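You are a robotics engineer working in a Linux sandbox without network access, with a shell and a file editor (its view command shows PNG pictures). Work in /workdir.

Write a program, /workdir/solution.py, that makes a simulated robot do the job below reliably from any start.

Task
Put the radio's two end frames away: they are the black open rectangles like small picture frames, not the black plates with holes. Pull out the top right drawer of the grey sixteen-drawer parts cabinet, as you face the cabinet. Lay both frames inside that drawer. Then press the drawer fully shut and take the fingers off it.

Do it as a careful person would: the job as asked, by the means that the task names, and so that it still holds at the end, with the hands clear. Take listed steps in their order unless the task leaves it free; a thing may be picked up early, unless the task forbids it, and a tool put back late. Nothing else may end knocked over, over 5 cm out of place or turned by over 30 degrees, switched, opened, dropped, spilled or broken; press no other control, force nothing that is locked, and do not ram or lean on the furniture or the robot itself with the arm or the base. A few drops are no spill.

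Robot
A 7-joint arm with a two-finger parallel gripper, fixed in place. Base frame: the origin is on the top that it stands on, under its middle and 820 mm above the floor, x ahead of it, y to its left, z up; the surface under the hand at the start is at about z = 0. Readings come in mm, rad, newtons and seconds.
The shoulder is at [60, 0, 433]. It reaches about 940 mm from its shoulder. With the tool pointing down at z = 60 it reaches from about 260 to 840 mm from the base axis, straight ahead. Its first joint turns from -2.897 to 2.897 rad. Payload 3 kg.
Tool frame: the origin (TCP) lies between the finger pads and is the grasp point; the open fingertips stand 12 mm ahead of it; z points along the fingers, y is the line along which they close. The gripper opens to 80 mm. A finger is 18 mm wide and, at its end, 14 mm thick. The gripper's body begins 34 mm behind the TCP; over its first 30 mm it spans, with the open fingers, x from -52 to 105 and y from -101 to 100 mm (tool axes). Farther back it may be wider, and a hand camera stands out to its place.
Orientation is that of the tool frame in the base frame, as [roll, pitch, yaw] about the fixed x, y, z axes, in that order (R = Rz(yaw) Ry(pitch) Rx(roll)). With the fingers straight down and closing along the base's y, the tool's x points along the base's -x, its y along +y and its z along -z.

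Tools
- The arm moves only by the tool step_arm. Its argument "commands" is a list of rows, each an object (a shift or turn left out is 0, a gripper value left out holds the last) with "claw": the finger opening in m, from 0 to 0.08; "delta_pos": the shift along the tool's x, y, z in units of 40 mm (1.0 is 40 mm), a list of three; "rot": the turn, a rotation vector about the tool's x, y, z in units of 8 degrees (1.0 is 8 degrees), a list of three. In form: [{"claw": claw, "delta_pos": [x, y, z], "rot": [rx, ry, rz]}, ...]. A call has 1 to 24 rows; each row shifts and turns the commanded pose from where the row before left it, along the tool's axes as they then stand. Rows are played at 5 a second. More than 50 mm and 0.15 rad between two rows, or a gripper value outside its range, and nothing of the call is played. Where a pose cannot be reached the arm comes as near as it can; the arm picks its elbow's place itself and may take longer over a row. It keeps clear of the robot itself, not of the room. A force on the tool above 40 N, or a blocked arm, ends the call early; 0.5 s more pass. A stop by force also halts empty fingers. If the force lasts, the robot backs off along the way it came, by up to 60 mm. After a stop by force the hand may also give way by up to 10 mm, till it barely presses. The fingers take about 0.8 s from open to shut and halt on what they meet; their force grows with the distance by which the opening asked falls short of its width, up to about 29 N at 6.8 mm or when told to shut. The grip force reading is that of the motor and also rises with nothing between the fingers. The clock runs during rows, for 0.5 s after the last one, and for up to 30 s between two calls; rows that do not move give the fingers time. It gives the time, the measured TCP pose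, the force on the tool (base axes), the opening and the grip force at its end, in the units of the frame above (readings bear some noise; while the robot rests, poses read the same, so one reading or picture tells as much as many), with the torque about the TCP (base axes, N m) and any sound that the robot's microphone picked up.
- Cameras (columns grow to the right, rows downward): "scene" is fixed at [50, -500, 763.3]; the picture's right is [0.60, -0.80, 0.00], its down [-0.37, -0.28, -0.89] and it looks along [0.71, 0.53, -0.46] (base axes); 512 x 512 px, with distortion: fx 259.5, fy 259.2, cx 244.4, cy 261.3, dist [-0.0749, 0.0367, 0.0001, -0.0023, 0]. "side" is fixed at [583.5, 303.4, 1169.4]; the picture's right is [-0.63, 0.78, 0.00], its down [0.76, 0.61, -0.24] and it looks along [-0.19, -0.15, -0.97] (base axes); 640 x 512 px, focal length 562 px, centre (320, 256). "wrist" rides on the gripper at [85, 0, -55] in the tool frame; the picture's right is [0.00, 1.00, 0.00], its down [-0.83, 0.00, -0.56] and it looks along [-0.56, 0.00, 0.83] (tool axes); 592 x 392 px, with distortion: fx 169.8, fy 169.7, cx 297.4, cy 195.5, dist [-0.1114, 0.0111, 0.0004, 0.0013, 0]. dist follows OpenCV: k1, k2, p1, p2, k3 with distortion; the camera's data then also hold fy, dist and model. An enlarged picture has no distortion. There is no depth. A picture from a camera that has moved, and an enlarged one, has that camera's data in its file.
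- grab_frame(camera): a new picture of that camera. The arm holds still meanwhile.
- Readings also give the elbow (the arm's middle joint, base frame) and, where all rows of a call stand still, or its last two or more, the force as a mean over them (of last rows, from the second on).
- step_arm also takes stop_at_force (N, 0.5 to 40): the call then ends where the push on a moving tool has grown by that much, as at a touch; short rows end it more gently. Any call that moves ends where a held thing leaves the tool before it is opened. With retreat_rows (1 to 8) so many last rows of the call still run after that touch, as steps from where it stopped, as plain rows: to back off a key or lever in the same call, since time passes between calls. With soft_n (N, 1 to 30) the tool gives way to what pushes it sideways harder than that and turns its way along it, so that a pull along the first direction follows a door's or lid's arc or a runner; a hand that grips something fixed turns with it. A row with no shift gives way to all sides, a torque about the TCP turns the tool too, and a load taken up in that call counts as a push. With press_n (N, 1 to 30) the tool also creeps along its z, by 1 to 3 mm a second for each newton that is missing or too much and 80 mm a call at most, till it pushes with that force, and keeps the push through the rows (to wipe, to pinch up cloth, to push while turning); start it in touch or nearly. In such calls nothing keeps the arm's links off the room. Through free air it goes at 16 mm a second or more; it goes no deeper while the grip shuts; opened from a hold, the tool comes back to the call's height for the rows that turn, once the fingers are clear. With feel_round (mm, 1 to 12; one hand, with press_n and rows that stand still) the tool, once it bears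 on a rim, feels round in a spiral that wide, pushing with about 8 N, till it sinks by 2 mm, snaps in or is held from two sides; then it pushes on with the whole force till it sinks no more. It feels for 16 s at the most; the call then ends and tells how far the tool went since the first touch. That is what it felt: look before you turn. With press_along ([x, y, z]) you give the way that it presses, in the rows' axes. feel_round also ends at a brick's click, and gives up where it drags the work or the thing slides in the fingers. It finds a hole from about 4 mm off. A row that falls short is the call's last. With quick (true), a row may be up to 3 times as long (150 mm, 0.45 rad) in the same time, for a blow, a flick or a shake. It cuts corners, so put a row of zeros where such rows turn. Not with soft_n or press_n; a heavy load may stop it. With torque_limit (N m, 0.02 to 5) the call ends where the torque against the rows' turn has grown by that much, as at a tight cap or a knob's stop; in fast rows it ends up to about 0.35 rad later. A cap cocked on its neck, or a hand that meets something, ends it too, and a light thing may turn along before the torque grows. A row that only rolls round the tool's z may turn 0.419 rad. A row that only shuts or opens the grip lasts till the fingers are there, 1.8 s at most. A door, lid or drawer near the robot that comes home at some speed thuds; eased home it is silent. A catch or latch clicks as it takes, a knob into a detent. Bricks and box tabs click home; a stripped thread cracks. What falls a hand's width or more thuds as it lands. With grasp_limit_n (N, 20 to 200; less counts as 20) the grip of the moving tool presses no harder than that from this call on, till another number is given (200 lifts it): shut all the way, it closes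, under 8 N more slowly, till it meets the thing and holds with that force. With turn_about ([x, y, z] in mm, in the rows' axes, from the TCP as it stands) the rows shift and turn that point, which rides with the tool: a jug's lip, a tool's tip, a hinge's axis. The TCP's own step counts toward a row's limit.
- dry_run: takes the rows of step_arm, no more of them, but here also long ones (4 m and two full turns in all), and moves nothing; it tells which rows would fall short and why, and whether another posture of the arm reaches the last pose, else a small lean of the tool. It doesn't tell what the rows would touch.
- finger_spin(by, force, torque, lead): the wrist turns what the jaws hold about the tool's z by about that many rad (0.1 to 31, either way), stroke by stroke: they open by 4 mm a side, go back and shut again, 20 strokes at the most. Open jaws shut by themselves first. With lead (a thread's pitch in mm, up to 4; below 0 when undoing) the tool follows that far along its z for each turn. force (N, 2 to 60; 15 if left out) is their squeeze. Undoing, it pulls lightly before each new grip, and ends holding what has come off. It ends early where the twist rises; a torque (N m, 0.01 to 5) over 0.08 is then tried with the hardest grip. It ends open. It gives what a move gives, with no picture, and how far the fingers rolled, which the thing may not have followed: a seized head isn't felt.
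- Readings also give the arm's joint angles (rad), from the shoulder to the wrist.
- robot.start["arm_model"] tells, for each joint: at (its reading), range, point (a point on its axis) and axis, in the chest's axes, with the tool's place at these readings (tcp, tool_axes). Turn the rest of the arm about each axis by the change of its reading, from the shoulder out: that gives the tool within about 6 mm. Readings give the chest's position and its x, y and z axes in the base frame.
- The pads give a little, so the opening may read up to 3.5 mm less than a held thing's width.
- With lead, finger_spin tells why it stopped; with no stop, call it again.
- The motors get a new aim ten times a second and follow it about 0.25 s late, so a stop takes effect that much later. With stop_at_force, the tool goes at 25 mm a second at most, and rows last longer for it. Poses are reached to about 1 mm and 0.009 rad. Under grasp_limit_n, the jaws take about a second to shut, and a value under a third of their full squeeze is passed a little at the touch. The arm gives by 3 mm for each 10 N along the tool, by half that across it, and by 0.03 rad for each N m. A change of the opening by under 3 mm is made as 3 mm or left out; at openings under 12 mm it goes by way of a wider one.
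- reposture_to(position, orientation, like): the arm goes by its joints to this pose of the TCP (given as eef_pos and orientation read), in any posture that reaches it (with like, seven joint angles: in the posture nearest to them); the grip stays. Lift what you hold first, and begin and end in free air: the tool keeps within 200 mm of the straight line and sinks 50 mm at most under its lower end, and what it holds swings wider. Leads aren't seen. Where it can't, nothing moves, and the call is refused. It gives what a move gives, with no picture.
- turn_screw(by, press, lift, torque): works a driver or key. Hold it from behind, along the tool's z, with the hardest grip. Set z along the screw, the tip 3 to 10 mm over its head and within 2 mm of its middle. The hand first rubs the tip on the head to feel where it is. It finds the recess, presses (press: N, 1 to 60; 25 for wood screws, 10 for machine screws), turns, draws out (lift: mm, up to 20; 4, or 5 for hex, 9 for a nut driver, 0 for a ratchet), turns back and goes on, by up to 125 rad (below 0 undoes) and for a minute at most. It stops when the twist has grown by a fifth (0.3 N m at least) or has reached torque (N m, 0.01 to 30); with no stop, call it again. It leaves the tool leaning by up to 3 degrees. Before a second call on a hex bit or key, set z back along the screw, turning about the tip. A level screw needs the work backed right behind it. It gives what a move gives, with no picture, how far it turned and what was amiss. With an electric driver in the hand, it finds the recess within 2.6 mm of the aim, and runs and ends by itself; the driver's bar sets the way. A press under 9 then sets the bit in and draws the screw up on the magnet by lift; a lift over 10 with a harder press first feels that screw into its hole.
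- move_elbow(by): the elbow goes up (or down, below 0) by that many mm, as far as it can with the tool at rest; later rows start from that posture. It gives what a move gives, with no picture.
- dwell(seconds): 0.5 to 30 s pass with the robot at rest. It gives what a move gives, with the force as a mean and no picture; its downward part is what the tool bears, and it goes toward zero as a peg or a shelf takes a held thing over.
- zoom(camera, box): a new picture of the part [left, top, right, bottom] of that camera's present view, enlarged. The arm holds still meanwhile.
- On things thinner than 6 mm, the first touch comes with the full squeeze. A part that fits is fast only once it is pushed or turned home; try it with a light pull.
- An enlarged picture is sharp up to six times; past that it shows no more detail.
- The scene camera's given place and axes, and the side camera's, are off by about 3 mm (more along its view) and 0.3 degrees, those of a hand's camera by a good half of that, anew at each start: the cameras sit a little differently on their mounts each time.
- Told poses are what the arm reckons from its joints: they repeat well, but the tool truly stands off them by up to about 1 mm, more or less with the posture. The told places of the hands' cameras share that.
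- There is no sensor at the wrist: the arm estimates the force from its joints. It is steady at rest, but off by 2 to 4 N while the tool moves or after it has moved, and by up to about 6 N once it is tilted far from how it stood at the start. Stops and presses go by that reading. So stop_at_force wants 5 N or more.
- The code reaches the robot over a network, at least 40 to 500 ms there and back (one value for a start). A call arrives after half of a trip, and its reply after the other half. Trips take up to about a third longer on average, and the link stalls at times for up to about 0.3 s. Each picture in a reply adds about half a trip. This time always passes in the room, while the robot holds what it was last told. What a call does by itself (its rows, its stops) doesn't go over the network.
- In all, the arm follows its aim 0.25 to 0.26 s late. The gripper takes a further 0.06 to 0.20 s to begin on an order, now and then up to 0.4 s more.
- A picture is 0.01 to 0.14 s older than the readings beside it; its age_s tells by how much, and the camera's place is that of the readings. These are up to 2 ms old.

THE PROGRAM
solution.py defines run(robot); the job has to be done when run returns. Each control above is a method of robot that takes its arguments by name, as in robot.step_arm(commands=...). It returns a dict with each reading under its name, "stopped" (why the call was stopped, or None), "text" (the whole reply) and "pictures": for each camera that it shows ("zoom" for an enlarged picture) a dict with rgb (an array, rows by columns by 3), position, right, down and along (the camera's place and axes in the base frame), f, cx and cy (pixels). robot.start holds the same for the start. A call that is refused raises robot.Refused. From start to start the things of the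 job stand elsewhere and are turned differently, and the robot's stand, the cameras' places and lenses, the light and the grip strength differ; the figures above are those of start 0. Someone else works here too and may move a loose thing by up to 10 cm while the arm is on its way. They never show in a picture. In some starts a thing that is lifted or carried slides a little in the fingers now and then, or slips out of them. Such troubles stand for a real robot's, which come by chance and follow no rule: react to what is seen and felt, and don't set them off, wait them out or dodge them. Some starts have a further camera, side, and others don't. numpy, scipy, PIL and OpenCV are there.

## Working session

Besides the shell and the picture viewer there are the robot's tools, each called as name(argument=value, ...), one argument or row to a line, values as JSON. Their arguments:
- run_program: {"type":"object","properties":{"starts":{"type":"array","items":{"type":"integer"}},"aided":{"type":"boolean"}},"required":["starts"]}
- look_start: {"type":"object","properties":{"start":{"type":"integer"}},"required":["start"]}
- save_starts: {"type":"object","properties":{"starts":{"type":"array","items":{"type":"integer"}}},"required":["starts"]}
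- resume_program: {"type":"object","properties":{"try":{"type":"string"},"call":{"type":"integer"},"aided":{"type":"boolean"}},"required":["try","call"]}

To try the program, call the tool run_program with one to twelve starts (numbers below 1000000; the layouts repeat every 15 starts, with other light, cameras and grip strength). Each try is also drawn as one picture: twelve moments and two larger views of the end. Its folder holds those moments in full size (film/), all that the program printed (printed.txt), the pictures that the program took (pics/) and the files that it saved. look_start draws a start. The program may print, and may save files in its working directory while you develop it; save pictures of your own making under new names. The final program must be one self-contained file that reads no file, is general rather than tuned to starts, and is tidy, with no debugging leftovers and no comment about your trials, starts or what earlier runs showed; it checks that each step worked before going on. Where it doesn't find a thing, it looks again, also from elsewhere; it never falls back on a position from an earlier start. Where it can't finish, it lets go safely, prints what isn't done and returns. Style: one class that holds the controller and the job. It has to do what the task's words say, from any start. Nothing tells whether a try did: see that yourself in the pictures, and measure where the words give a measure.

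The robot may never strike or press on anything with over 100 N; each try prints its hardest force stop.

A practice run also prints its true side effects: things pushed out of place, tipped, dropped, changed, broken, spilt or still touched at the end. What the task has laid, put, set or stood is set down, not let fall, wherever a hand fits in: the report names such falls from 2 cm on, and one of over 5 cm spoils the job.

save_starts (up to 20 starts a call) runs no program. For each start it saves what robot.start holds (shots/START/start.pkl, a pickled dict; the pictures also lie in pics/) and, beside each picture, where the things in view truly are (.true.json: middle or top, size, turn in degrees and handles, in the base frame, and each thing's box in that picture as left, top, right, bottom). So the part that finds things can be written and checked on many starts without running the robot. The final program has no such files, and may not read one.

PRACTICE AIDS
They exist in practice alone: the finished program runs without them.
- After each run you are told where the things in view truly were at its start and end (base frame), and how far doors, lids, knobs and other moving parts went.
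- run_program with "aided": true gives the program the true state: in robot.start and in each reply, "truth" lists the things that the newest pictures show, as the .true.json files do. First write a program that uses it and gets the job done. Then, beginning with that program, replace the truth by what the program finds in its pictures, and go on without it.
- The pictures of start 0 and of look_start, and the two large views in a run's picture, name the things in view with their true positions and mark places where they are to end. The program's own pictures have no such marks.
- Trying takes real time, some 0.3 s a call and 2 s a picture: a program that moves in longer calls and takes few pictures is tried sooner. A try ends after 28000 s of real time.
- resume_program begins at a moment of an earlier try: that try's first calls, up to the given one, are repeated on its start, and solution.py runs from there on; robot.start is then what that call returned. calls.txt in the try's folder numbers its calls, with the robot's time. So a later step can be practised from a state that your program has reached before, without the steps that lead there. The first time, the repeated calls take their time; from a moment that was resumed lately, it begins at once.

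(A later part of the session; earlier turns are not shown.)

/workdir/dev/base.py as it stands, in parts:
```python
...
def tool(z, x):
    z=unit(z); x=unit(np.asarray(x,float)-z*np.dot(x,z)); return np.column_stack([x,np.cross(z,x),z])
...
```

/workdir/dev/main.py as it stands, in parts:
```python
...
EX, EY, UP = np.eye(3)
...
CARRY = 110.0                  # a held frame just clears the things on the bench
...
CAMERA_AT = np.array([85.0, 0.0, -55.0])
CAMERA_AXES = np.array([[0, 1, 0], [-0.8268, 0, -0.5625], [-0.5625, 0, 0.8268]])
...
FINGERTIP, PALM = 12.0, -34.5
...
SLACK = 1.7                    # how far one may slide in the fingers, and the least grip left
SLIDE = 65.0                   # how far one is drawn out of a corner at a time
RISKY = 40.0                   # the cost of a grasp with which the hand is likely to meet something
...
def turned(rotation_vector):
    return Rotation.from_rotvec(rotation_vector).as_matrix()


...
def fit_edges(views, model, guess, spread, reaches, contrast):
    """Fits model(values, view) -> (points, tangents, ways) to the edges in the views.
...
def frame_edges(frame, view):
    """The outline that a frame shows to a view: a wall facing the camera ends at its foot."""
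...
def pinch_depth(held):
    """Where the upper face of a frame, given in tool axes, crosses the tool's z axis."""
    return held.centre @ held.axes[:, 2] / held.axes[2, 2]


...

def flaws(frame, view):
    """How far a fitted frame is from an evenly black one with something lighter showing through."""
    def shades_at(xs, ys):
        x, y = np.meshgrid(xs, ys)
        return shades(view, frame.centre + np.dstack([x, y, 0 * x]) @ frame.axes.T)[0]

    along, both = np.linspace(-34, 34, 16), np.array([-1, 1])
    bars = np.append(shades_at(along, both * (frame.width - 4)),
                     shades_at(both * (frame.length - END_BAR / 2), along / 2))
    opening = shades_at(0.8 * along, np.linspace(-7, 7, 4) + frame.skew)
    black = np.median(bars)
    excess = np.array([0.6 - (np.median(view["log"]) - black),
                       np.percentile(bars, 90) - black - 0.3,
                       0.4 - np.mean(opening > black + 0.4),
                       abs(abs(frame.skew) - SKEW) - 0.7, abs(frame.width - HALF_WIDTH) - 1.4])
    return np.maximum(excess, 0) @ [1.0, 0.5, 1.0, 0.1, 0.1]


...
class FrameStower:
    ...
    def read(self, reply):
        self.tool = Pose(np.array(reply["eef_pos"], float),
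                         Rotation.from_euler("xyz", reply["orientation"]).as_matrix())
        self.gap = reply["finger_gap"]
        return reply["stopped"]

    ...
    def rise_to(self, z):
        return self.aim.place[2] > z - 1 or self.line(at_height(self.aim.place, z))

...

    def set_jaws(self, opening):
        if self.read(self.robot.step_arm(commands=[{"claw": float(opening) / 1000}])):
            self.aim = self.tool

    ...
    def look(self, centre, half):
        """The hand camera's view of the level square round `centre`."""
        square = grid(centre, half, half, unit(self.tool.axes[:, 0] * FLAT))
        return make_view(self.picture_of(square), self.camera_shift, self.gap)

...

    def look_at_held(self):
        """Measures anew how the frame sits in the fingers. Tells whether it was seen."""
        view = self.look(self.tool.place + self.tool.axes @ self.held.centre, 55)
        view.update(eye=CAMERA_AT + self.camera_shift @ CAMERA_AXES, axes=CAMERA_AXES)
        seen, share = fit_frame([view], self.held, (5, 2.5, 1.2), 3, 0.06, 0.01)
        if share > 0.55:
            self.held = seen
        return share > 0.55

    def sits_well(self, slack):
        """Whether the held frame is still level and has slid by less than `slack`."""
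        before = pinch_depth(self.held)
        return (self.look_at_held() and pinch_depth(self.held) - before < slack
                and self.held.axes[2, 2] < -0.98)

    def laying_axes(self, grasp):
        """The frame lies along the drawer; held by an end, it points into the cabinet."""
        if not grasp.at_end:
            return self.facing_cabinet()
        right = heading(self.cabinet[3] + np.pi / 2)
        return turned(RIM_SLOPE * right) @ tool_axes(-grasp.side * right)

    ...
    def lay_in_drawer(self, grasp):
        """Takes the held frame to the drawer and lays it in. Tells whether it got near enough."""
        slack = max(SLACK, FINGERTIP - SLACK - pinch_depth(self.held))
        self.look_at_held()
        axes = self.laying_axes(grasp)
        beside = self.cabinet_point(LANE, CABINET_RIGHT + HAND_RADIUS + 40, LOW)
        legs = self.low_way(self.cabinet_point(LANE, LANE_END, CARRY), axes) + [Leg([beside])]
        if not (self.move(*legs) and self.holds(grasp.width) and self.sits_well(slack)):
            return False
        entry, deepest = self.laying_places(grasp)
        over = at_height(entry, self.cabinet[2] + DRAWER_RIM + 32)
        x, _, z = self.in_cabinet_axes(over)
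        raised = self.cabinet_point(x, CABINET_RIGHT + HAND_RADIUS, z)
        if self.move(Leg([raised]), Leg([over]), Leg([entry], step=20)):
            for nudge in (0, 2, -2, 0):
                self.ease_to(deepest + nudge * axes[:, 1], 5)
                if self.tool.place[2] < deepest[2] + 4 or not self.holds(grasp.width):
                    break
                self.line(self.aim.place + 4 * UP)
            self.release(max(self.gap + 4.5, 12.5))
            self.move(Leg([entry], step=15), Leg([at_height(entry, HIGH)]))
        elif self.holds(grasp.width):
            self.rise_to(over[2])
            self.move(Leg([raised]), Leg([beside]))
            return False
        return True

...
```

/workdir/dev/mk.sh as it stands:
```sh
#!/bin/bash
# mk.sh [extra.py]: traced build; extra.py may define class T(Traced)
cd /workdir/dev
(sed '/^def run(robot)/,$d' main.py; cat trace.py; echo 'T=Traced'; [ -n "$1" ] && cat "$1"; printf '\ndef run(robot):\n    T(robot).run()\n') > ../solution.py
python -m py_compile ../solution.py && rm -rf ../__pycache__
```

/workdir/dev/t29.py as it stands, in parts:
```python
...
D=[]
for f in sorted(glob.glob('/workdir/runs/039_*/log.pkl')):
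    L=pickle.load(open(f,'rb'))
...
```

run_program(
  starts=[209,210,211,213,215],
  aided=true,
)

```text
start 209: the program ran to its end; ended at 305 s after 163 calls; force stops 0; side effects: none; picture: runs/041_start209/film.png
truly, at the start (base frame, mm): top right parts cabinet drawer middle [665.0, 364.0, 248.0], slid to 0.0 (shut 0.0, open 125.0); end frame middle [418.0, -156.0, 4.0], turned -87.0 degrees; end frame middle [615.0, -10.0, 3.0], turned -94.0 degrees
truly, at the end (base frame, mm): top right parts cabinet drawer middle [665.0, 364.0, 248.0], slid to 0.0 (shut 0.0, open 125.0); end frame middle [419.0, -155.0, 4.0], turned -87.0 degrees; end frame middle [590.0, -55.0, 3.0], turned -93.0 degrees; clear screw box lid middle [409.0, -52.0, 56.0], turned to 95.0 degrees (shut 0.0, open 175.0); clear screw box middle [373.0, -64.0, 14.0], turned -72.0 degrees; adapter cord middle [522.0, -187.0, 3.0]; silicone work mat middle [318.0, -158.0, 2.0], turned -87.0 degrees; mains adapter middle [500.0, 1.0, 13.0], turned -143.0 degrees; open radio middle [260.0, -94.0, 25.0], turned -90.0 degrees; aerial end panel middle [427.0, -294.0, 2.0], turned -101.0 degrees; crocodile clip middle [410.0, 39.0, 21.0], turned 179.0 degrees; knurled coax adapter middle [375.0, 42.0, 23.0], turned -1.0 degrees; black fineliner middle [410.0, 82.0, 42.0], turned 94.0 degrees; braided jack plug middle [416.0, 48.0, 21.0], turned -11.0 degrees; crocodile clip middle [414.0, 60.0, 21.0], turned 1.0 degrees; hexagon coax adapter middle [377.0, 58.0, 23.0], turned -179.0 degrees
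truly, parts that move: top right parts cabinet drawer slides from 0 (shut) to 125 (open) mm: 0 at the start, 0 to 0 on the way, 0 at the end; top third parts cabinet drawer slides from 0 (shut) to 125 (open) mm: 0 at the start, 0 to 0 on the way, 0 at the end; top second parts cabinet drawer slides from 0 (shut) to 125 (open) mm: 0 at the start, 0 to 0 on the way, 0 at the end; second third parts cabinet drawer slides from 0 (shut) to 125 (open) mm: 0 at the start, 0 to 0 on the way, 0 at the end; second right parts cabinet drawer slides from 0 (shut) to 125 (open) mm: 0 at the start, 0 to 0 on the way, 0 at the end; second second parts cabinet drawer slides from 0 (shut) to 125 (open) mm: 0 at the start, 0 to 0 on the way, 0 at the end; top left parts cabinet drawer slides from 0 (shut) to 125 (open) mm: 0 at the start, 0 to 0 on the way, 0 at the end; clear screw box lid turns from 0 (shut) to 175 (open) degrees: 95 at the start, 95 to 95 on the way, 95 at the end

slide 48.2 True [24, 389, 92] 0 | 
pick [1, 419, 5] c16 w7 8.1  | 7.3 | 4.1 | found off [590, -54, 4] 0.6 | 
pick [1, 419, 5] c17 w7 8.4  | 6.9 | STOP 163.3 [586, -15, 109] stopped in row 9: the held thing left the tool; the commanded pose is  | SHORT [585.5, -14.9, 108.6] [586.6, 147.6, 148.6] | found off [600, 9, 4] 0.4 | 
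pick [-8, 356, 5] c36 w7 8.2  | 6.6 | 3.8 | 
pick [173, 520, 7] c4 w11 7.6  | 7.4 | 8.0 | found off [419, -154, 6] 1.5 | 
pick [172, 519, 7] c1 w11 8.0  | 7.0 | 6.8 | wrist (95, [4.0, 217.0, 150.0], 0.15) |

start 210: the program ran to its end; ended at 338 s after 179 calls; force stops 0; side effects: none; picture: runs/041_start210/film.png
truly, at the start (base frame, mm): top right parts cabinet drawer middle [665.0, 414.0, 248.0], slid to 0.0 (shut 0.0, open 125.0); end frame middle [418.0, -106.0, 4.0], turned -87.0 degrees; end frame middle [587.0, -86.0, 4.0], turned 77.0 degrees
truly, at the end (base frame, mm): top right parts cabinet drawer middle [665.0, 414.0, 248.0], slid to 0.0 (shut 0.0, open 125.0); end frame middle [417.0, -105.0, 4.0], turned -88.0 degrees; end frame middle [585.0, -88.0, 4.0], turned -103.0 degrees; clear screw box lid middle [409.0, -2.0, 56.0], turned to 95.0 degrees (shut 0.0, open 175.0); clear screw box middle [373.0, -14.0, 14.0], turned -72.0 degrees; adapter cord middle [521.0, -137.0, 3.0]; silver hex key middle [353.0, -157.0, 2.0], turned 71.0 degrees; dark hex key middle [354.0, -180.0, 2.0], turned -122.0 degrees; silicone work mat middle [318.0, -108.0, 2.0], turned -87.0 degrees; aerial end panel middle [427.0, -244.0, 2.0], turned -101.0 degrees; open radio middle [260.0, -44.0, 25.0], turned -90.0 degrees; mains adapter middle [500.0, 51.0, 13.0], turned -143.0 degrees; tinned wire coil middle [431.0, 95.0, 26.0], turned -91.0 degrees; crocodile clip middle [410.0, 89.0, 21.0], turned 179.0 degrees; knurled coax adapter middle [375.0, 92.0, 23.0], turned -1.0 degrees; black fineliner middle [410.0, 132.0, 42.0], turned 94.0 degrees
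truly, parts that move: top right parts cabinet drawer slides from 0 (shut) to 125 (open) mm: 0 at the start, 0 to 0 on the way, 0 at the end; clear screw box lid turns from 0 (shut) to 175 (open) degrees: 95 at the start, 95 to 95 on the way, 95 at the end; top third parts cabinet drawer slides from 0 (shut) to 125 (open) mm: 0 at the start, 0 to 0 on the way, 0 at the end; top second parts cabinet drawer slides from 0 (shut) to 125 (open) mm: 0 at the start, 0 to 0 on the way, 0 at the end; second third parts cabinet drawer slides from 0 (shut) to 125 (open) mm: 0 at the start, 0 to 0 on the way, 0 at the end; second right parts cabinet drawer slides from 0 (shut) to 125 (open) mm: 0 at the start, 0 to 0 on the way, 0 at the end; second second parts cabinet drawer slides from 0 (shut) to 125 (open) mm: 0 at the start, 0 to 0 on the way, 0 at the end; top left parts cabinet drawer slides from 0 (shut) to 125 (open) mm: 0 at the start, 0 to 0 on the way, 0 at the end

pick [7, 500, 9] c9 w11 4.6  | 5.6 | 5.7 | found off [586, -80, 7] 2.2 | 
pick [7, 493, 8] c14 w7 6.0  | 5.9 | 10.0 | found off [586, -87, 6] 4.6 | 
pick [6, 500, 7] c14 w7 6.5  | 5.4 | 3.1 | found off [586, -87, 5] 3.5 | 
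pick [7, 501, 6] c10 w11 7.2  | 5.7 | 5.1 | 
pick [176, 520, 8] c1 w11 6.9  | 6.9 | 7.0 | found off [417, -105, 6] 1.8 | 
pick [176, 518, 7] c1 w11 7.8  | 6.7 | 9.2 | wrist (71, [5.0, 218.0, 151.0], 0.61) |

start 211: the program ran to its end; ended at 323 s after 179 calls; force stops 0; side effects: none; picture: runs/041_start211/film.png
truly, at the start (base frame, mm): top right parts cabinet drawer middle [247.0, 693.0, 248.0], slid to 0.0 (shut 0.0, open 125.0); end frame middle [441.0, 150.0, 4.0], turned -42.0 degrees; end frame middle [467.0, 369.0, 3.0], turned 133.0 degrees
truly, at the end (base frame, mm): top right parts cabinet drawer middle [247.0, 693.0, 248.0], slid to 0.0 (shut 0.0, open 125.0); end frame middle [443.0, 151.0, 4.0], turned -42.0 degrees; end frame middle [471.0, 371.0, 3.0], turned 134.0 degrees; clear screw box lid middle [361.0, 217.0, 56.0], turned to 95.0 degrees (shut 0.0, open 175.0); clear screw box middle [344.0, 184.0, 14.0], turned -27.0 degrees; adapter cord middle [537.0, 202.0, 3.0]; silicone work mat middle [372.0, 78.0, 2.0], turned -42.0 degrees; aerial end panel middle [545.0, 59.0, 2.0], turned -56.0 degrees; open radio middle [286.0, 82.0, 25.0], turned -45.0 degrees; mains adapter middle [388.0, 318.0, 13.0], turned -97.0 degrees; black fineliner middle [268.0, 313.0, 42.0], turned 140.0 degrees; hexagon coax adapter middle [261.0, 272.0, 23.0], turned -134.0 degrees; soldering station plug middle [675.0, 297.0, 36.0], turned -45.0 degrees; battery pack middle [398.0, -37.0, 9.0], turned -44.0 degrees; jack end panel middle [591.0, 25.0, 3.0], turned -73.0 degrees; back cover middle [407.0, -40.0, 4.0], turned -44.0 degrees
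truly, parts that move: top right parts cabinet drawer slides from 0 (shut) to 125 (open) mm: 0 at the start, 0 to 0 on the way, 0 at the end; clear screw box lid turns from 0 (shut) to 175 (open) degrees: 95 at the start, 95 to 95 on the way, 95 at the end; top third parts cabinet drawer slides from 0 (shut) to 125 (open) mm: 0 at the start, 0 to 0 on the way, 0 at the end; top second parts cabinet drawer slides from 0 (shut) to 125 (open) mm: 0 at the start, 0 to 0 on the way, 0 at the end; second third parts cabinet drawer slides from 0 (shut) to 125 (open) mm: 0 at the start, 0 to 0 on the way, 0 at the end; second right parts cabinet drawer slides from 0 (shut) to 125 (open) mm: 0 at the start, 0 to 0 on the way, 0 at the end; second second parts cabinet drawer slides from 0 (shut) to 125 (open) mm: 0 at the start, 0 to 0 on the way, 0 at the end; top left parts cabinet drawer slides from 0 (shut) to 125 (open) mm: 0 at the start, 0 to 0 on the way, 0 at the end

pick [1, 385, 5] c11 w7 7.6  | 7.0 | 7.5 | found off [469, 371, 4] 0.8 | 
pick [0, 386, 4] c5 w7 8.5  | 8.2 | 8.0 | found off [470, 372, 4] 1.1 | 
pick [-1, 386, 4] c18 w7 8.9  | 7.3 | 4.7 | found off [469, 374, 4] 0.5 | 
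pick [-2, 384, 4] c17 w7 8.5  | 7.9 | 5.0 | 
pick [174, 522, 6] c1 w11 7.8  | 6.9 | 6.8 | found off [443, 152, 6] 1.1 | 
pick [174, 522, 6] c1 w11 8.1  | 6.3 | 6.5 | wrist (75, [6.0, 217.0, 148.0], 0.36) |

start 213: the program ran to its end; ended at 307 s after 170 calls; force stops 0; side effects: none; picture: runs/041_start213/film.png
truly, at the start (base frame, mm): top right parts cabinet drawer middle [141.0, 799.0, 248.0], slid to 0.0 (shut 0.0, open 125.0); end frame middle [335.0, 256.0, 4.0], turned -42.0 degrees; end frame middle [375.0, 475.0, 3.0], turned 152.0 degrees; red toroid core middle [40.0, 822.0, 235.0], turned -32.0 degrees; top third parts cabinet drawer middle [73.0, 867.0, 248.0], slid to 0.0 (shut 0.0, open 125.0)
truly, at the end (base frame, mm): top right parts cabinet drawer middle [141.0, 799.0, 248.0], slid to 0.0 (shut 0.0, open 125.0); end frame middle [400.0, 420.0, 7.0], turned -92.0 degrees; top right parts cabinet drawer inside top [143.0, 800.0, 231.0], turned -45.0 degrees; end frame middle [376.0, 480.0, 3.0], turned 153.0 degrees; soldering station plug middle [568.0, 403.0, 36.0], turned -45.0 degrees; clear screw box lid middle [255.0, 323.0, 56.0], turned to 95.0 degrees (shut 0.0, open 175.0); cell charger plug middle [372.0, 599.0, 36.0], turned -45.0 degrees; mains adapter middle [282.0, 425.0, 13.0], turned -97.0 degrees; adapter cord middle [431.0, 308.0, 3.0]; fume fan plug middle [634.0, 337.0, 36.0], turned -45.0 degrees; black fineliner middle [161.0, 419.0, 42.0], turned 140.0 degrees; clear nut tub middle [217.0, 477.0, 12.0], turned -46.0 degrees; braided jack plug middle [189.0, 399.0, 21.0], turned 34.0 degrees; relay middle [199.0, 410.0, 10.0], turned -46.0 degrees; clear screw box middle [238.0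, 290.0, 14.0], turned -27.0 degrees; crocodile clip middle [180.0, 406.0, 21.0], turned 46.0 degrees
truly, parts that move: top right parts cabinet drawer slides from 0 (shut) to 125 (open) mm: 0 at the start, 0 to 0 on the way, 0 at the end; top third parts cabinet drawer slides from 0 (shut) to 125 (open) mm: 0 at the start, 0 to 0 on the way, 0 at the end; top second parts cabinet drawer slides from 0 (shut) to 125 (open) mm: 0 at the start, 0 to 0 on the way, 0 at the end; second third parts cabinet drawer slides from 0 (shut) to 125 (open) mm: 0 at the start, 0 to 0 on the way, 0 at the end; second right parts cabinet drawer slides from 0 (shut) to 125 (open) mm: 0 at the start, 0 to 0 on the way, 0 at the end; second second parts cabinet drawer slides from 0 (shut) to 125 (open) mm: 0 at the start, 0 to 0 on the way, 0 at the end; top left parts cabinet drawer slides from 0 (shut) to 125 (open) mm: 0 at the start, 0 to 0 on the way, 0 at the end; third third parts cabinet drawer slides from 0 (shut) to 125 (open) mm: 0 at the start, 0 to 0 on the way, 0 at the end

pick [-10, 394, 4] c3 w7 10.1  | 8.1 | 7.9 | found off [377, 476, 3] 0.9 | 
pick [-11, 394, 4] c3 w7 9.1  | 7.0 | 11.3 | STOP 125.7 [266, 564, 124] stopped in row 5: the held thing left the tool; the commanded pose is  | SHORT [265.6, 563.7, 123.8] [363.3, 460.3, 109.0] | found off [222, 617, 9] 7.6 | 
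pick [-1, 184, 10] c8 w9 8.9  | 4.7 | 9.7 | found off [378, 478, 5] 0.8 | 
pick [-14, 394, 6] c7 w7 7.3  | 7.3 | 7.4 | 
pick [172, 521, 6] c8 w11 9.0  | 7.1 | TEXT 261.4 heard: thud | STOP 261.4 [392, 436, 109] stopped in row 11: the held thing left the tool; the commanded pose is | SHORT [391.7, 436.0, 109.3] [240.6, 589.5, 149.0] | found off [401, 416, 9] 2.7 | 
pick [13, 453, 10] c4 w11 3.4  | 3.8 | 3.7 | wrist (102, [6.0, 217.0, 150.0], 0.42) |

start 215: the program ran to its end; ended at 379 s after 179 calls; force stops 0; side effects: none; picture: runs/041_start215/film.png
truly, at the start (base frame, mm): top right parts cabinet drawer middle [665.0, 365.0, 248.0], slid to 0.0 (shut 0.0, open 125.0); end frame middle [418.0, -156.0, 4.0], turned -87.0 degrees; top right parts cabinet drawer inside top [667.0, 365.0, 231.0], turned -90.0 degrees; end frame middle [605.0, -64.0, 3.0], turned -74.0 degrees
truly, at the end (base frame, mm): top right parts cabinet drawer middle [665.0, 365.0, 248.0], slid to 0.0 (shut 0.0, open 125.0); end frame middle [407.0, -159.0, 4.0], turned -88.0 degrees; end frame middle [606.0, -65.0, 3.0], turned -74.0 degrees; clear screw box lid middle [409.0, -52.0, 56.0], turned to 95.0 degrees (shut 0.0, open 175.0); clear screw box middle [373.0, -64.0, 14.0], turned -72.0 degrees; adapter cord middle [522.0, -187.0, 3.0]; silicone work mat middle [318.0, -158.0, 2.0], turned -87.0 degrees; open radio middle [260.0, -94.0, 25.0], turned -90.0 degrees; aerial end panel middle [427.0, -294.0, 2.0], turned -101.0 degrees; mains adapter middle [500.0, 1.0, 13.0], turned -143.0 degrees; tinned wire coil middle [431.0, 45.0, 26.0], turned -90.0 degrees; crocodile clip middle [410.0, 39.0, 21.0], turned 179.0 degrees; knurled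 coax adapter middle [375.0, 42.0, 23.0], turned -1.0 degrees; black fineliner middle [410.0, 82.0, 42.0], turned 95.0 degrees; braided jack plug middle [416.0, 48.0, 21.0], turned -11.0 degrees; battery pack middle [255.0, -257.0, 9.0], turned -89.0 degrees
truly, parts that move: top right parts cabinet drawer slides from 0 (shut) to 125 (open) mm: 0 at the start, 0 to 0 on the way, 0 at the end; top third parts cabinet drawer slides from 0 (shut) to 125 (open) mm: 0 at the start, 0 to 0 on the way, 0 at the end; top second parts cabinet drawer slides from 0 (shut) to 125 (open) mm: 0 at the start, 0 to 0 on the way, 0 at the end; second third parts cabinet drawer slides from 0 (shut) to 125 (open) mm: 0 at the start, 0 to 0 on the way, 0 at the end; second right parts cabinet drawer slides from 0 (shut) to 125 (open) mm: 0 at the start, 0 to 0 on the way, 0 at the end; second second parts cabinet drawer slides from 0 (shut) to 125 (open) mm: 0 at the start, 0 to 0 on the way, 0 at the end; top left parts cabinet drawer slides from 0 (shut) to 125 (open) mm: 0 at the start, 0 to 0 on the way, 0 at the end; clear screw box lid turns from 0 (shut) to 175 (open) degrees: 95 at the start, 95 to 95 on the way, 95 at the end

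pick [-14, 429, 4] c13 w12 8.5  | 7.6 | 7.8 | found off [607, -66, 5] 0.8 | 
pick [-14, 429, 5] c9 w11 7.5  | 7.7 | 7.9 | found off [607, -67, 5] 0.3 | 
pick [-15, 430, 5] c15 w12 8.1  | 7.7 | 8.0 | found off [606, -66, 5] 1.4 | 
pick [-14, 429, 6] c12 w12 7.5  | 7.4 | 7.1 | 
pick [173, 522, 6] c5 w11 8.1  | 7.6 | 7.7 | STOP 303.1 [436, -162, 51] stopped in row 3: the held thing left the tool; the commanded pose is  | SHORT [436.5, -161.6, 51.4] [436.9, -161.3, 51.2] | found off [407, -161, 6] 0.5 | 
pick [185, 524, 7] c3 w11 7.6  | 6.9 | 7.6 | wrist (68, [5.0, 217.0, 150.0], 0.49) |
```

```bash
cd /workdir; sed -i "s#glob.glob('/workdir/runs/039_\*/log.pkl')#glob.glob('/workdir/runs/039_*/log.pkl')+glob.glob('/workdir/runs/041_*/log.pkl')#" dev/t29.py; cat > dev/t33.py <<'E'
from t29 import *
def tv(x): return dict(x['view'],eye=CAMERA_AT+x['shift']@CAMERA_AXES,axes=CAMERA_AXES)
def fit_held(view,held,spread,reaches):
    pinch=pinch_depth(held)*UP
    def frame(v):
        turn=turned(v[3:]); return held._replace(centre=pinch+v[:3]+turn@(held.centre-pinch),axes=turn@held.axes)
    v,sh=fit_edges([view],lambda t,vw:frame_edges(frame(t),vw),np.zeros(6),spread,reaches,0.15)
    return frame(v),sh
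V={'loose':([6,6,3,.06,.06,.15],[6,6,3,.06,.06,.15]),
   'A':([1,.5,.3,.01,.02,.02],[.3,.05,2,.003,.05,.002]),
   'B':([1,.5,.1,.005,.01,.02],[.1,.05,2,.002,.05,.002]),
   'C':([1,.5,.3,.01,.02,.02],[1,.05,2,.01,.05,.002]),
   'D':([1,.5,.1,.005,.01,.02],[.1,.05,2,.01,.05,.002])}
rows=[]
for n,k,e,h in D:
    t=(e['150']['t']-e['lifted']['t'])[2]; r=[t]; ex=[]
    for name,(a,b) in V.items():
        ref,s0=fit_held(tv(e['lifted']),h,a,(4,2,1.2)); s,sh=fit_held(tv(e['150']),ref,b,(5,2.5,1.2))
        r.append((s.centre-ref.centre)[2]); ex.append((pinch_depth(s)-pinch_depth(ref),s0,sh,pinch_depth(ref)-pinch_depth(h)))
    rows.append((n,k,abs(h.centre[1])>30,r,ex))
R=np.array([r[3] for r in rows]); X=np.array([r[4] for r in rows]); still=np.abs(R[:,0])<1.05
for j,name in enumerate(V):
    print(name,'still: centre %.2f sd %.2f max %.1f min %.1f | pinch sd %.2f max %.1f | slid err'%(R[still,j+1].mean(),R[still,j+1].std(),R[still,j+1].max(),R[still,j+1].min(),X[still,j,0].std(),X[still,j,0].max()),(R[~still,j+1]-R[~still,0]),'min share',X[:,j,1].min().round(2),X[:,j,2].min().round(2))
for r,x,s in zip(rows,X,still):
    if not s or np.abs(x[:,0]).max()>1.2 or x[:,1].min()<.75: print(r[0],r[1],'end' if r[2] else '',np.array(r[3]),'pinch',x[:,0],'sh',(x[:,1]*100).astype(int),(x[:,2]*100).astype(int))
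E
cd dev; python t33.py; rm -rf __pycache__
```

```text
loose still: centre 0.17 sd 1.01 max 2.0 min -4.4 | pinch sd 1.06 max 1.7 | slid err [-0.4  0.4  0.6  0.4  0.3  0.2  0.6 -5.4 -1.0] min share 0.79 0.8
A still: centre 0.07 sd 0.47 max 1.7 min -1.9 | pinch sd 0.42 max 1.3 | slid err [-0.3  0.3  0.4  0.3  0.4  0.5  0.7 -1.6 -1.0] min share 0.66 0.59
B still: centre 0.17 sd 0.26 max 1.7 min -0.1 | pinch sd 0.21 max 1.3 | slid err [-0.3  0.4  0.4  0.2  0.5  0.8  0.7 -0.7 -0.9] min share 0.74 0.79
C still: centre 0.13 sd 0.48 max 1.8 min -1.9 | pinch sd 0.46 max 1.5 | slid err [-0.4  0.3  0.4  0.4  0.5  0.3  0.7 -1.5 -0.9] min share 0.66 0.55
D still: centre 0.18 sd 0.25 max 1.7 min -0.1 | pinch sd 0.21 max 1.3 | slid err [-0.3  0.1  0.3  0.1  0.6  1.0  0.6 -0.7 -0.7] min share 0.74 0.81
200 1  [ 2.4  2.1  2.1  2.1  2.0  2.2] pinch [ 1.2  1.2  1.3  1.1  1.3] sh [ 98  98  98  98  98] [ 93  96  93  94  93]
200 3  [ 4.7  5.1  5.1  5.1  5.0  4.9] pinch [ 4.0  4.3  4.4  4.2  4.0] sh [ 98  94  94  94  94] [  90  100   96  100  100]
201 3  [ 1.1  1.7  1.5  1.5  1.5  1.4] pinch [ 1.3  1.2  1.1  1.2  1.0] sh [ 92  92  92  92  92] [  98  100   98   98   98]
201 5  [ 2.2  2.6  2.5  2.4  2.6  2.3] pinch [ 1.2  1.2  1.1  1.5  1.0] sh [ 92  92  92  92  92] [ 79  80  84  80  80]
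97 0  [ 2.4  2.6  2.8  2.9  2.8  3.0] pinch [ 2.2  2.2  2.2  2.3  2.4] sh [ 100  100  100  100  100] [ 92  94  92  94  91]
209 4  [ 0.6  2.0  1.7  1.7  1.8  1.7] pinch [ 1.7  1.3  1.3  1.5  1.3] sh [ 98  98  98  98  98] [ 100  100  100  100  100]
210 1  [ 4.0  4.2  4.5  4.8  4.3  5.0] pinch [ 1.9  2.4  2.8  2.0  3.1] sh [ 96  97  98  97  98] [ 90  91  91  93  92]
210 5  [ 2.5  3.1  3.1  3.2  3.1  3.1] pinch [ 2.8  2.9  3.0  3.0  2.8] sh [ 95  93  91  93  91] [ 95  93  93  93  93]
213 0  [-0.3 -4.4 -1.8 -0.1 -1.8  0.0] pinch [-5.0 -1.8 -0.1 -1.7  0.1] sh [ 82  69  75  69  75] [  98   93  100   98  100]
213 1  [ 4.3 -1.1  2.7  3.6  2.8  3.6] pinch [-1.5  2.7  3.5  2.8  3.6] sh [ 86  72  73  72  73] [ 100   98  100   98  100]
213 2  [ 2.3  1.3  1.4  1.4  1.4  1.7] pinch [ 1.2  0.9  1.1  1.0  1.4] sh [ 83  85  81  85  81] [ 83  82  78  84  80]
213 3  [ 0.0 -4.2 -1.9  0.2 -1.9  0.2] pinch [-3.8 -1.7  0.2 -1.8  0.2] sh [ 79  66  86  66  86] [ 96  58  96  54  96]
```

```bash
cd /workdir; python - <<'E'
p='dev/main.py'; s=open(p).read()
def rep(a,b,n=1):
    global s
    assert s.count(a)==n,(s.count(a),a)
    s=s.replace(a,b)
rep('''def flaws(frame, view):''','''def fit_held(view, held, spread):
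    """Fits a frame in the fingers, all in tool axes; it shifts, and turns about the pinch."""
    pinch = pinch_depth(held) * UP

    def frame(values):
        turn = turned(values[3:])
        return held._replace(centre=pinch + values[:3] + turn @ (held.centre - pinch),
                             axes=turn @ held.axes)

    values, share = fit_edges([view], lambda trial, _: frame_edges(frame(trial), view),
                              np.zeros(6), spread, (5, 2.5, 1.2), 0.15)
    return frame(values), share


def flaws(frame, view):''')
a=s.index('    def look_at_held(self)'); b=s.index('    def laying_axes(self')
s=s[:a]+'''    def look_at_held(self, spread):
        """Measures anew how the frame sits in the fingers. Tells whether it was seen."""
        view = self.look(self.tool.place + self.tool.axes @ self.held.centre, 55)
        view.update(eye=CAMERA_AT + self.camera_shift @ CAMERA_AXES, axes=CAMERA_AXES)
        seen, share = fit_held(view, self.held, spread)
        if share > 0.6:
            self.held = seen
        return share > 0.6

    def sits_well(self):
        """Whether the held frame is still level, and has not slid to the very fingertips."""
        limit = max(pinch_depth(self.held) + SLACK, FINGERTIP - SLACK)
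        return (self.look_at_held(SLIDING) and pinch_depth(self.held) < limit
                and self.held.axes[2, 2] < -0.98)

'''+s[b:]
rep('''        slack = max(SLACK, FINGERTIP - SLACK - pinch_depth(self.held))
        self.look_at_held()
''','''        if not self.look_at_held(SETTLING) and self.rise_to(CARRY):
            self.look_at_held(SETTLING)
''')
rep('self.sits_well(slack)','self.sits_well()')
rep('''SLIDE = 65.0 ''','''# The shifts and turns, in tool axes, that one makes as the jaws shut, and as it slides in them.
SETTLING, SLIDING = (1, 0.5, 0.1, 0.005, 0.01, 0.02), (0.1, 0.05, 2, 0.002, 0.05, 0.002)
SLIDE = 65.0 ''')
open(p,'w').write(s)
t=open('dev/trace.py').read()
a=t.index('    def sits_well('); b=t.index('    def set_jaws(')
t=t[:a]+'''    def look_at_held(self,spread):
        b=self.held; r=super().look_at_held(spread)
        self.p('%+.1f'%(pinch_depth(self.held)-pinch_depth(b)) if r else 'UNSEEN'); return r
    def sits_well(self):
        r=super().sits_well()
        if not r: self.p('SLID')
        return r
'''+t[b:]
open('dev/trace.py','w').write(t)
E
cat > dev/t34.py <<'E'
from t29 import *
def tv(x): return dict(x['view'],eye=CAMERA_AT+x['shift']@CAMERA_AXES,axes=CAMERA_AXES)
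S=[]
for n,k,e,h in D:
    ref,s0=fit_held(tv(e['lifted']),h,SETTLING); s,sh=fit_held(tv(e['150']),ref,SLIDING)
    t=(e['150']['t']-e['lifted']['t'])[2]; lim=max(pinch_depth(ref)+SLACK,12-SLACK); d=pinch_depth(s)-pinch_depth(ref)
    S.append((t,d,s0,sh,pinch_depth(ref)-pinch_depth(h),s.centre[1]-e['150']['t'][1]))
    if abs(t)>1.05 or abs(d)>.7 or min(s0,sh)<.75: print(n,k,'true %.1f -> %.1f'%(t,e['150']['t'][2]),'est %.1f -> %.1f lim %.1f'%(d,pinch_depth(s),lim),'%.2f %.2f'%(s0,sh),'SLID' if pinch_depth(s)>lim else '')
S=np.array(S); print(len(S),S.mean(0),S.std(0),S.min(0),S.max(0))
E
cd dev; python t34.py; rm -rf __pycache__; cd ..; awk 'length>100{print FILENAME": "FNR": "length}' dev/main.py; dev/mk.sh; cp dev/main.py dev/main_v8.py
```

```text
200 1 true 2.4 -> 9.7 est 1.3 -> 10.6 lim 11.0 0.99 0.93 
200 3 true 4.7 -> 11.8 est 4.4 -> 12.3 lim 10.3 0.94 0.96 SLID
201 3 true 1.1 -> 8.3 est 1.2 -> 9.2 lim 10.3 0.92 0.98 
201 5 true 2.2 -> 11.0 est 1.1 -> 9.6 lim 10.3 0.92 0.85 
97 0 true 2.4 -> 7.3 est 2.2 -> 7.7 lim 10.3 1.00 0.93 
209 4 true 0.6 -> 8.0 est 1.3 -> 9.3 lim 10.3 0.98 1.00 
210 1 true 4.0 -> 10.0 est 2.8 -> 9.3 lim 10.3 0.97 0.92 
210 5 true 2.5 -> 9.2 est 3.0 -> 11.3 lim 10.3 0.92 0.94 SLID
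213 1 true 4.3 -> 11.3 est 3.5 -> 12.4 lim 10.6 0.72 1.00 SLID
213 2 true 2.3 -> 9.7 est 1.1 -> 10.0 lim 10.6 0.82 0.79 
58 [ 0.4  0.5  0.9  0.9  0.0 -0.0] [ 1.2  0.9  0.1  0.0  0.0  0.7] [-0.7 -0.1  0.7  0.8 -0.1 -1.8] [ 4.7  4.4  1.0  1.0  0.1  1.6]
```

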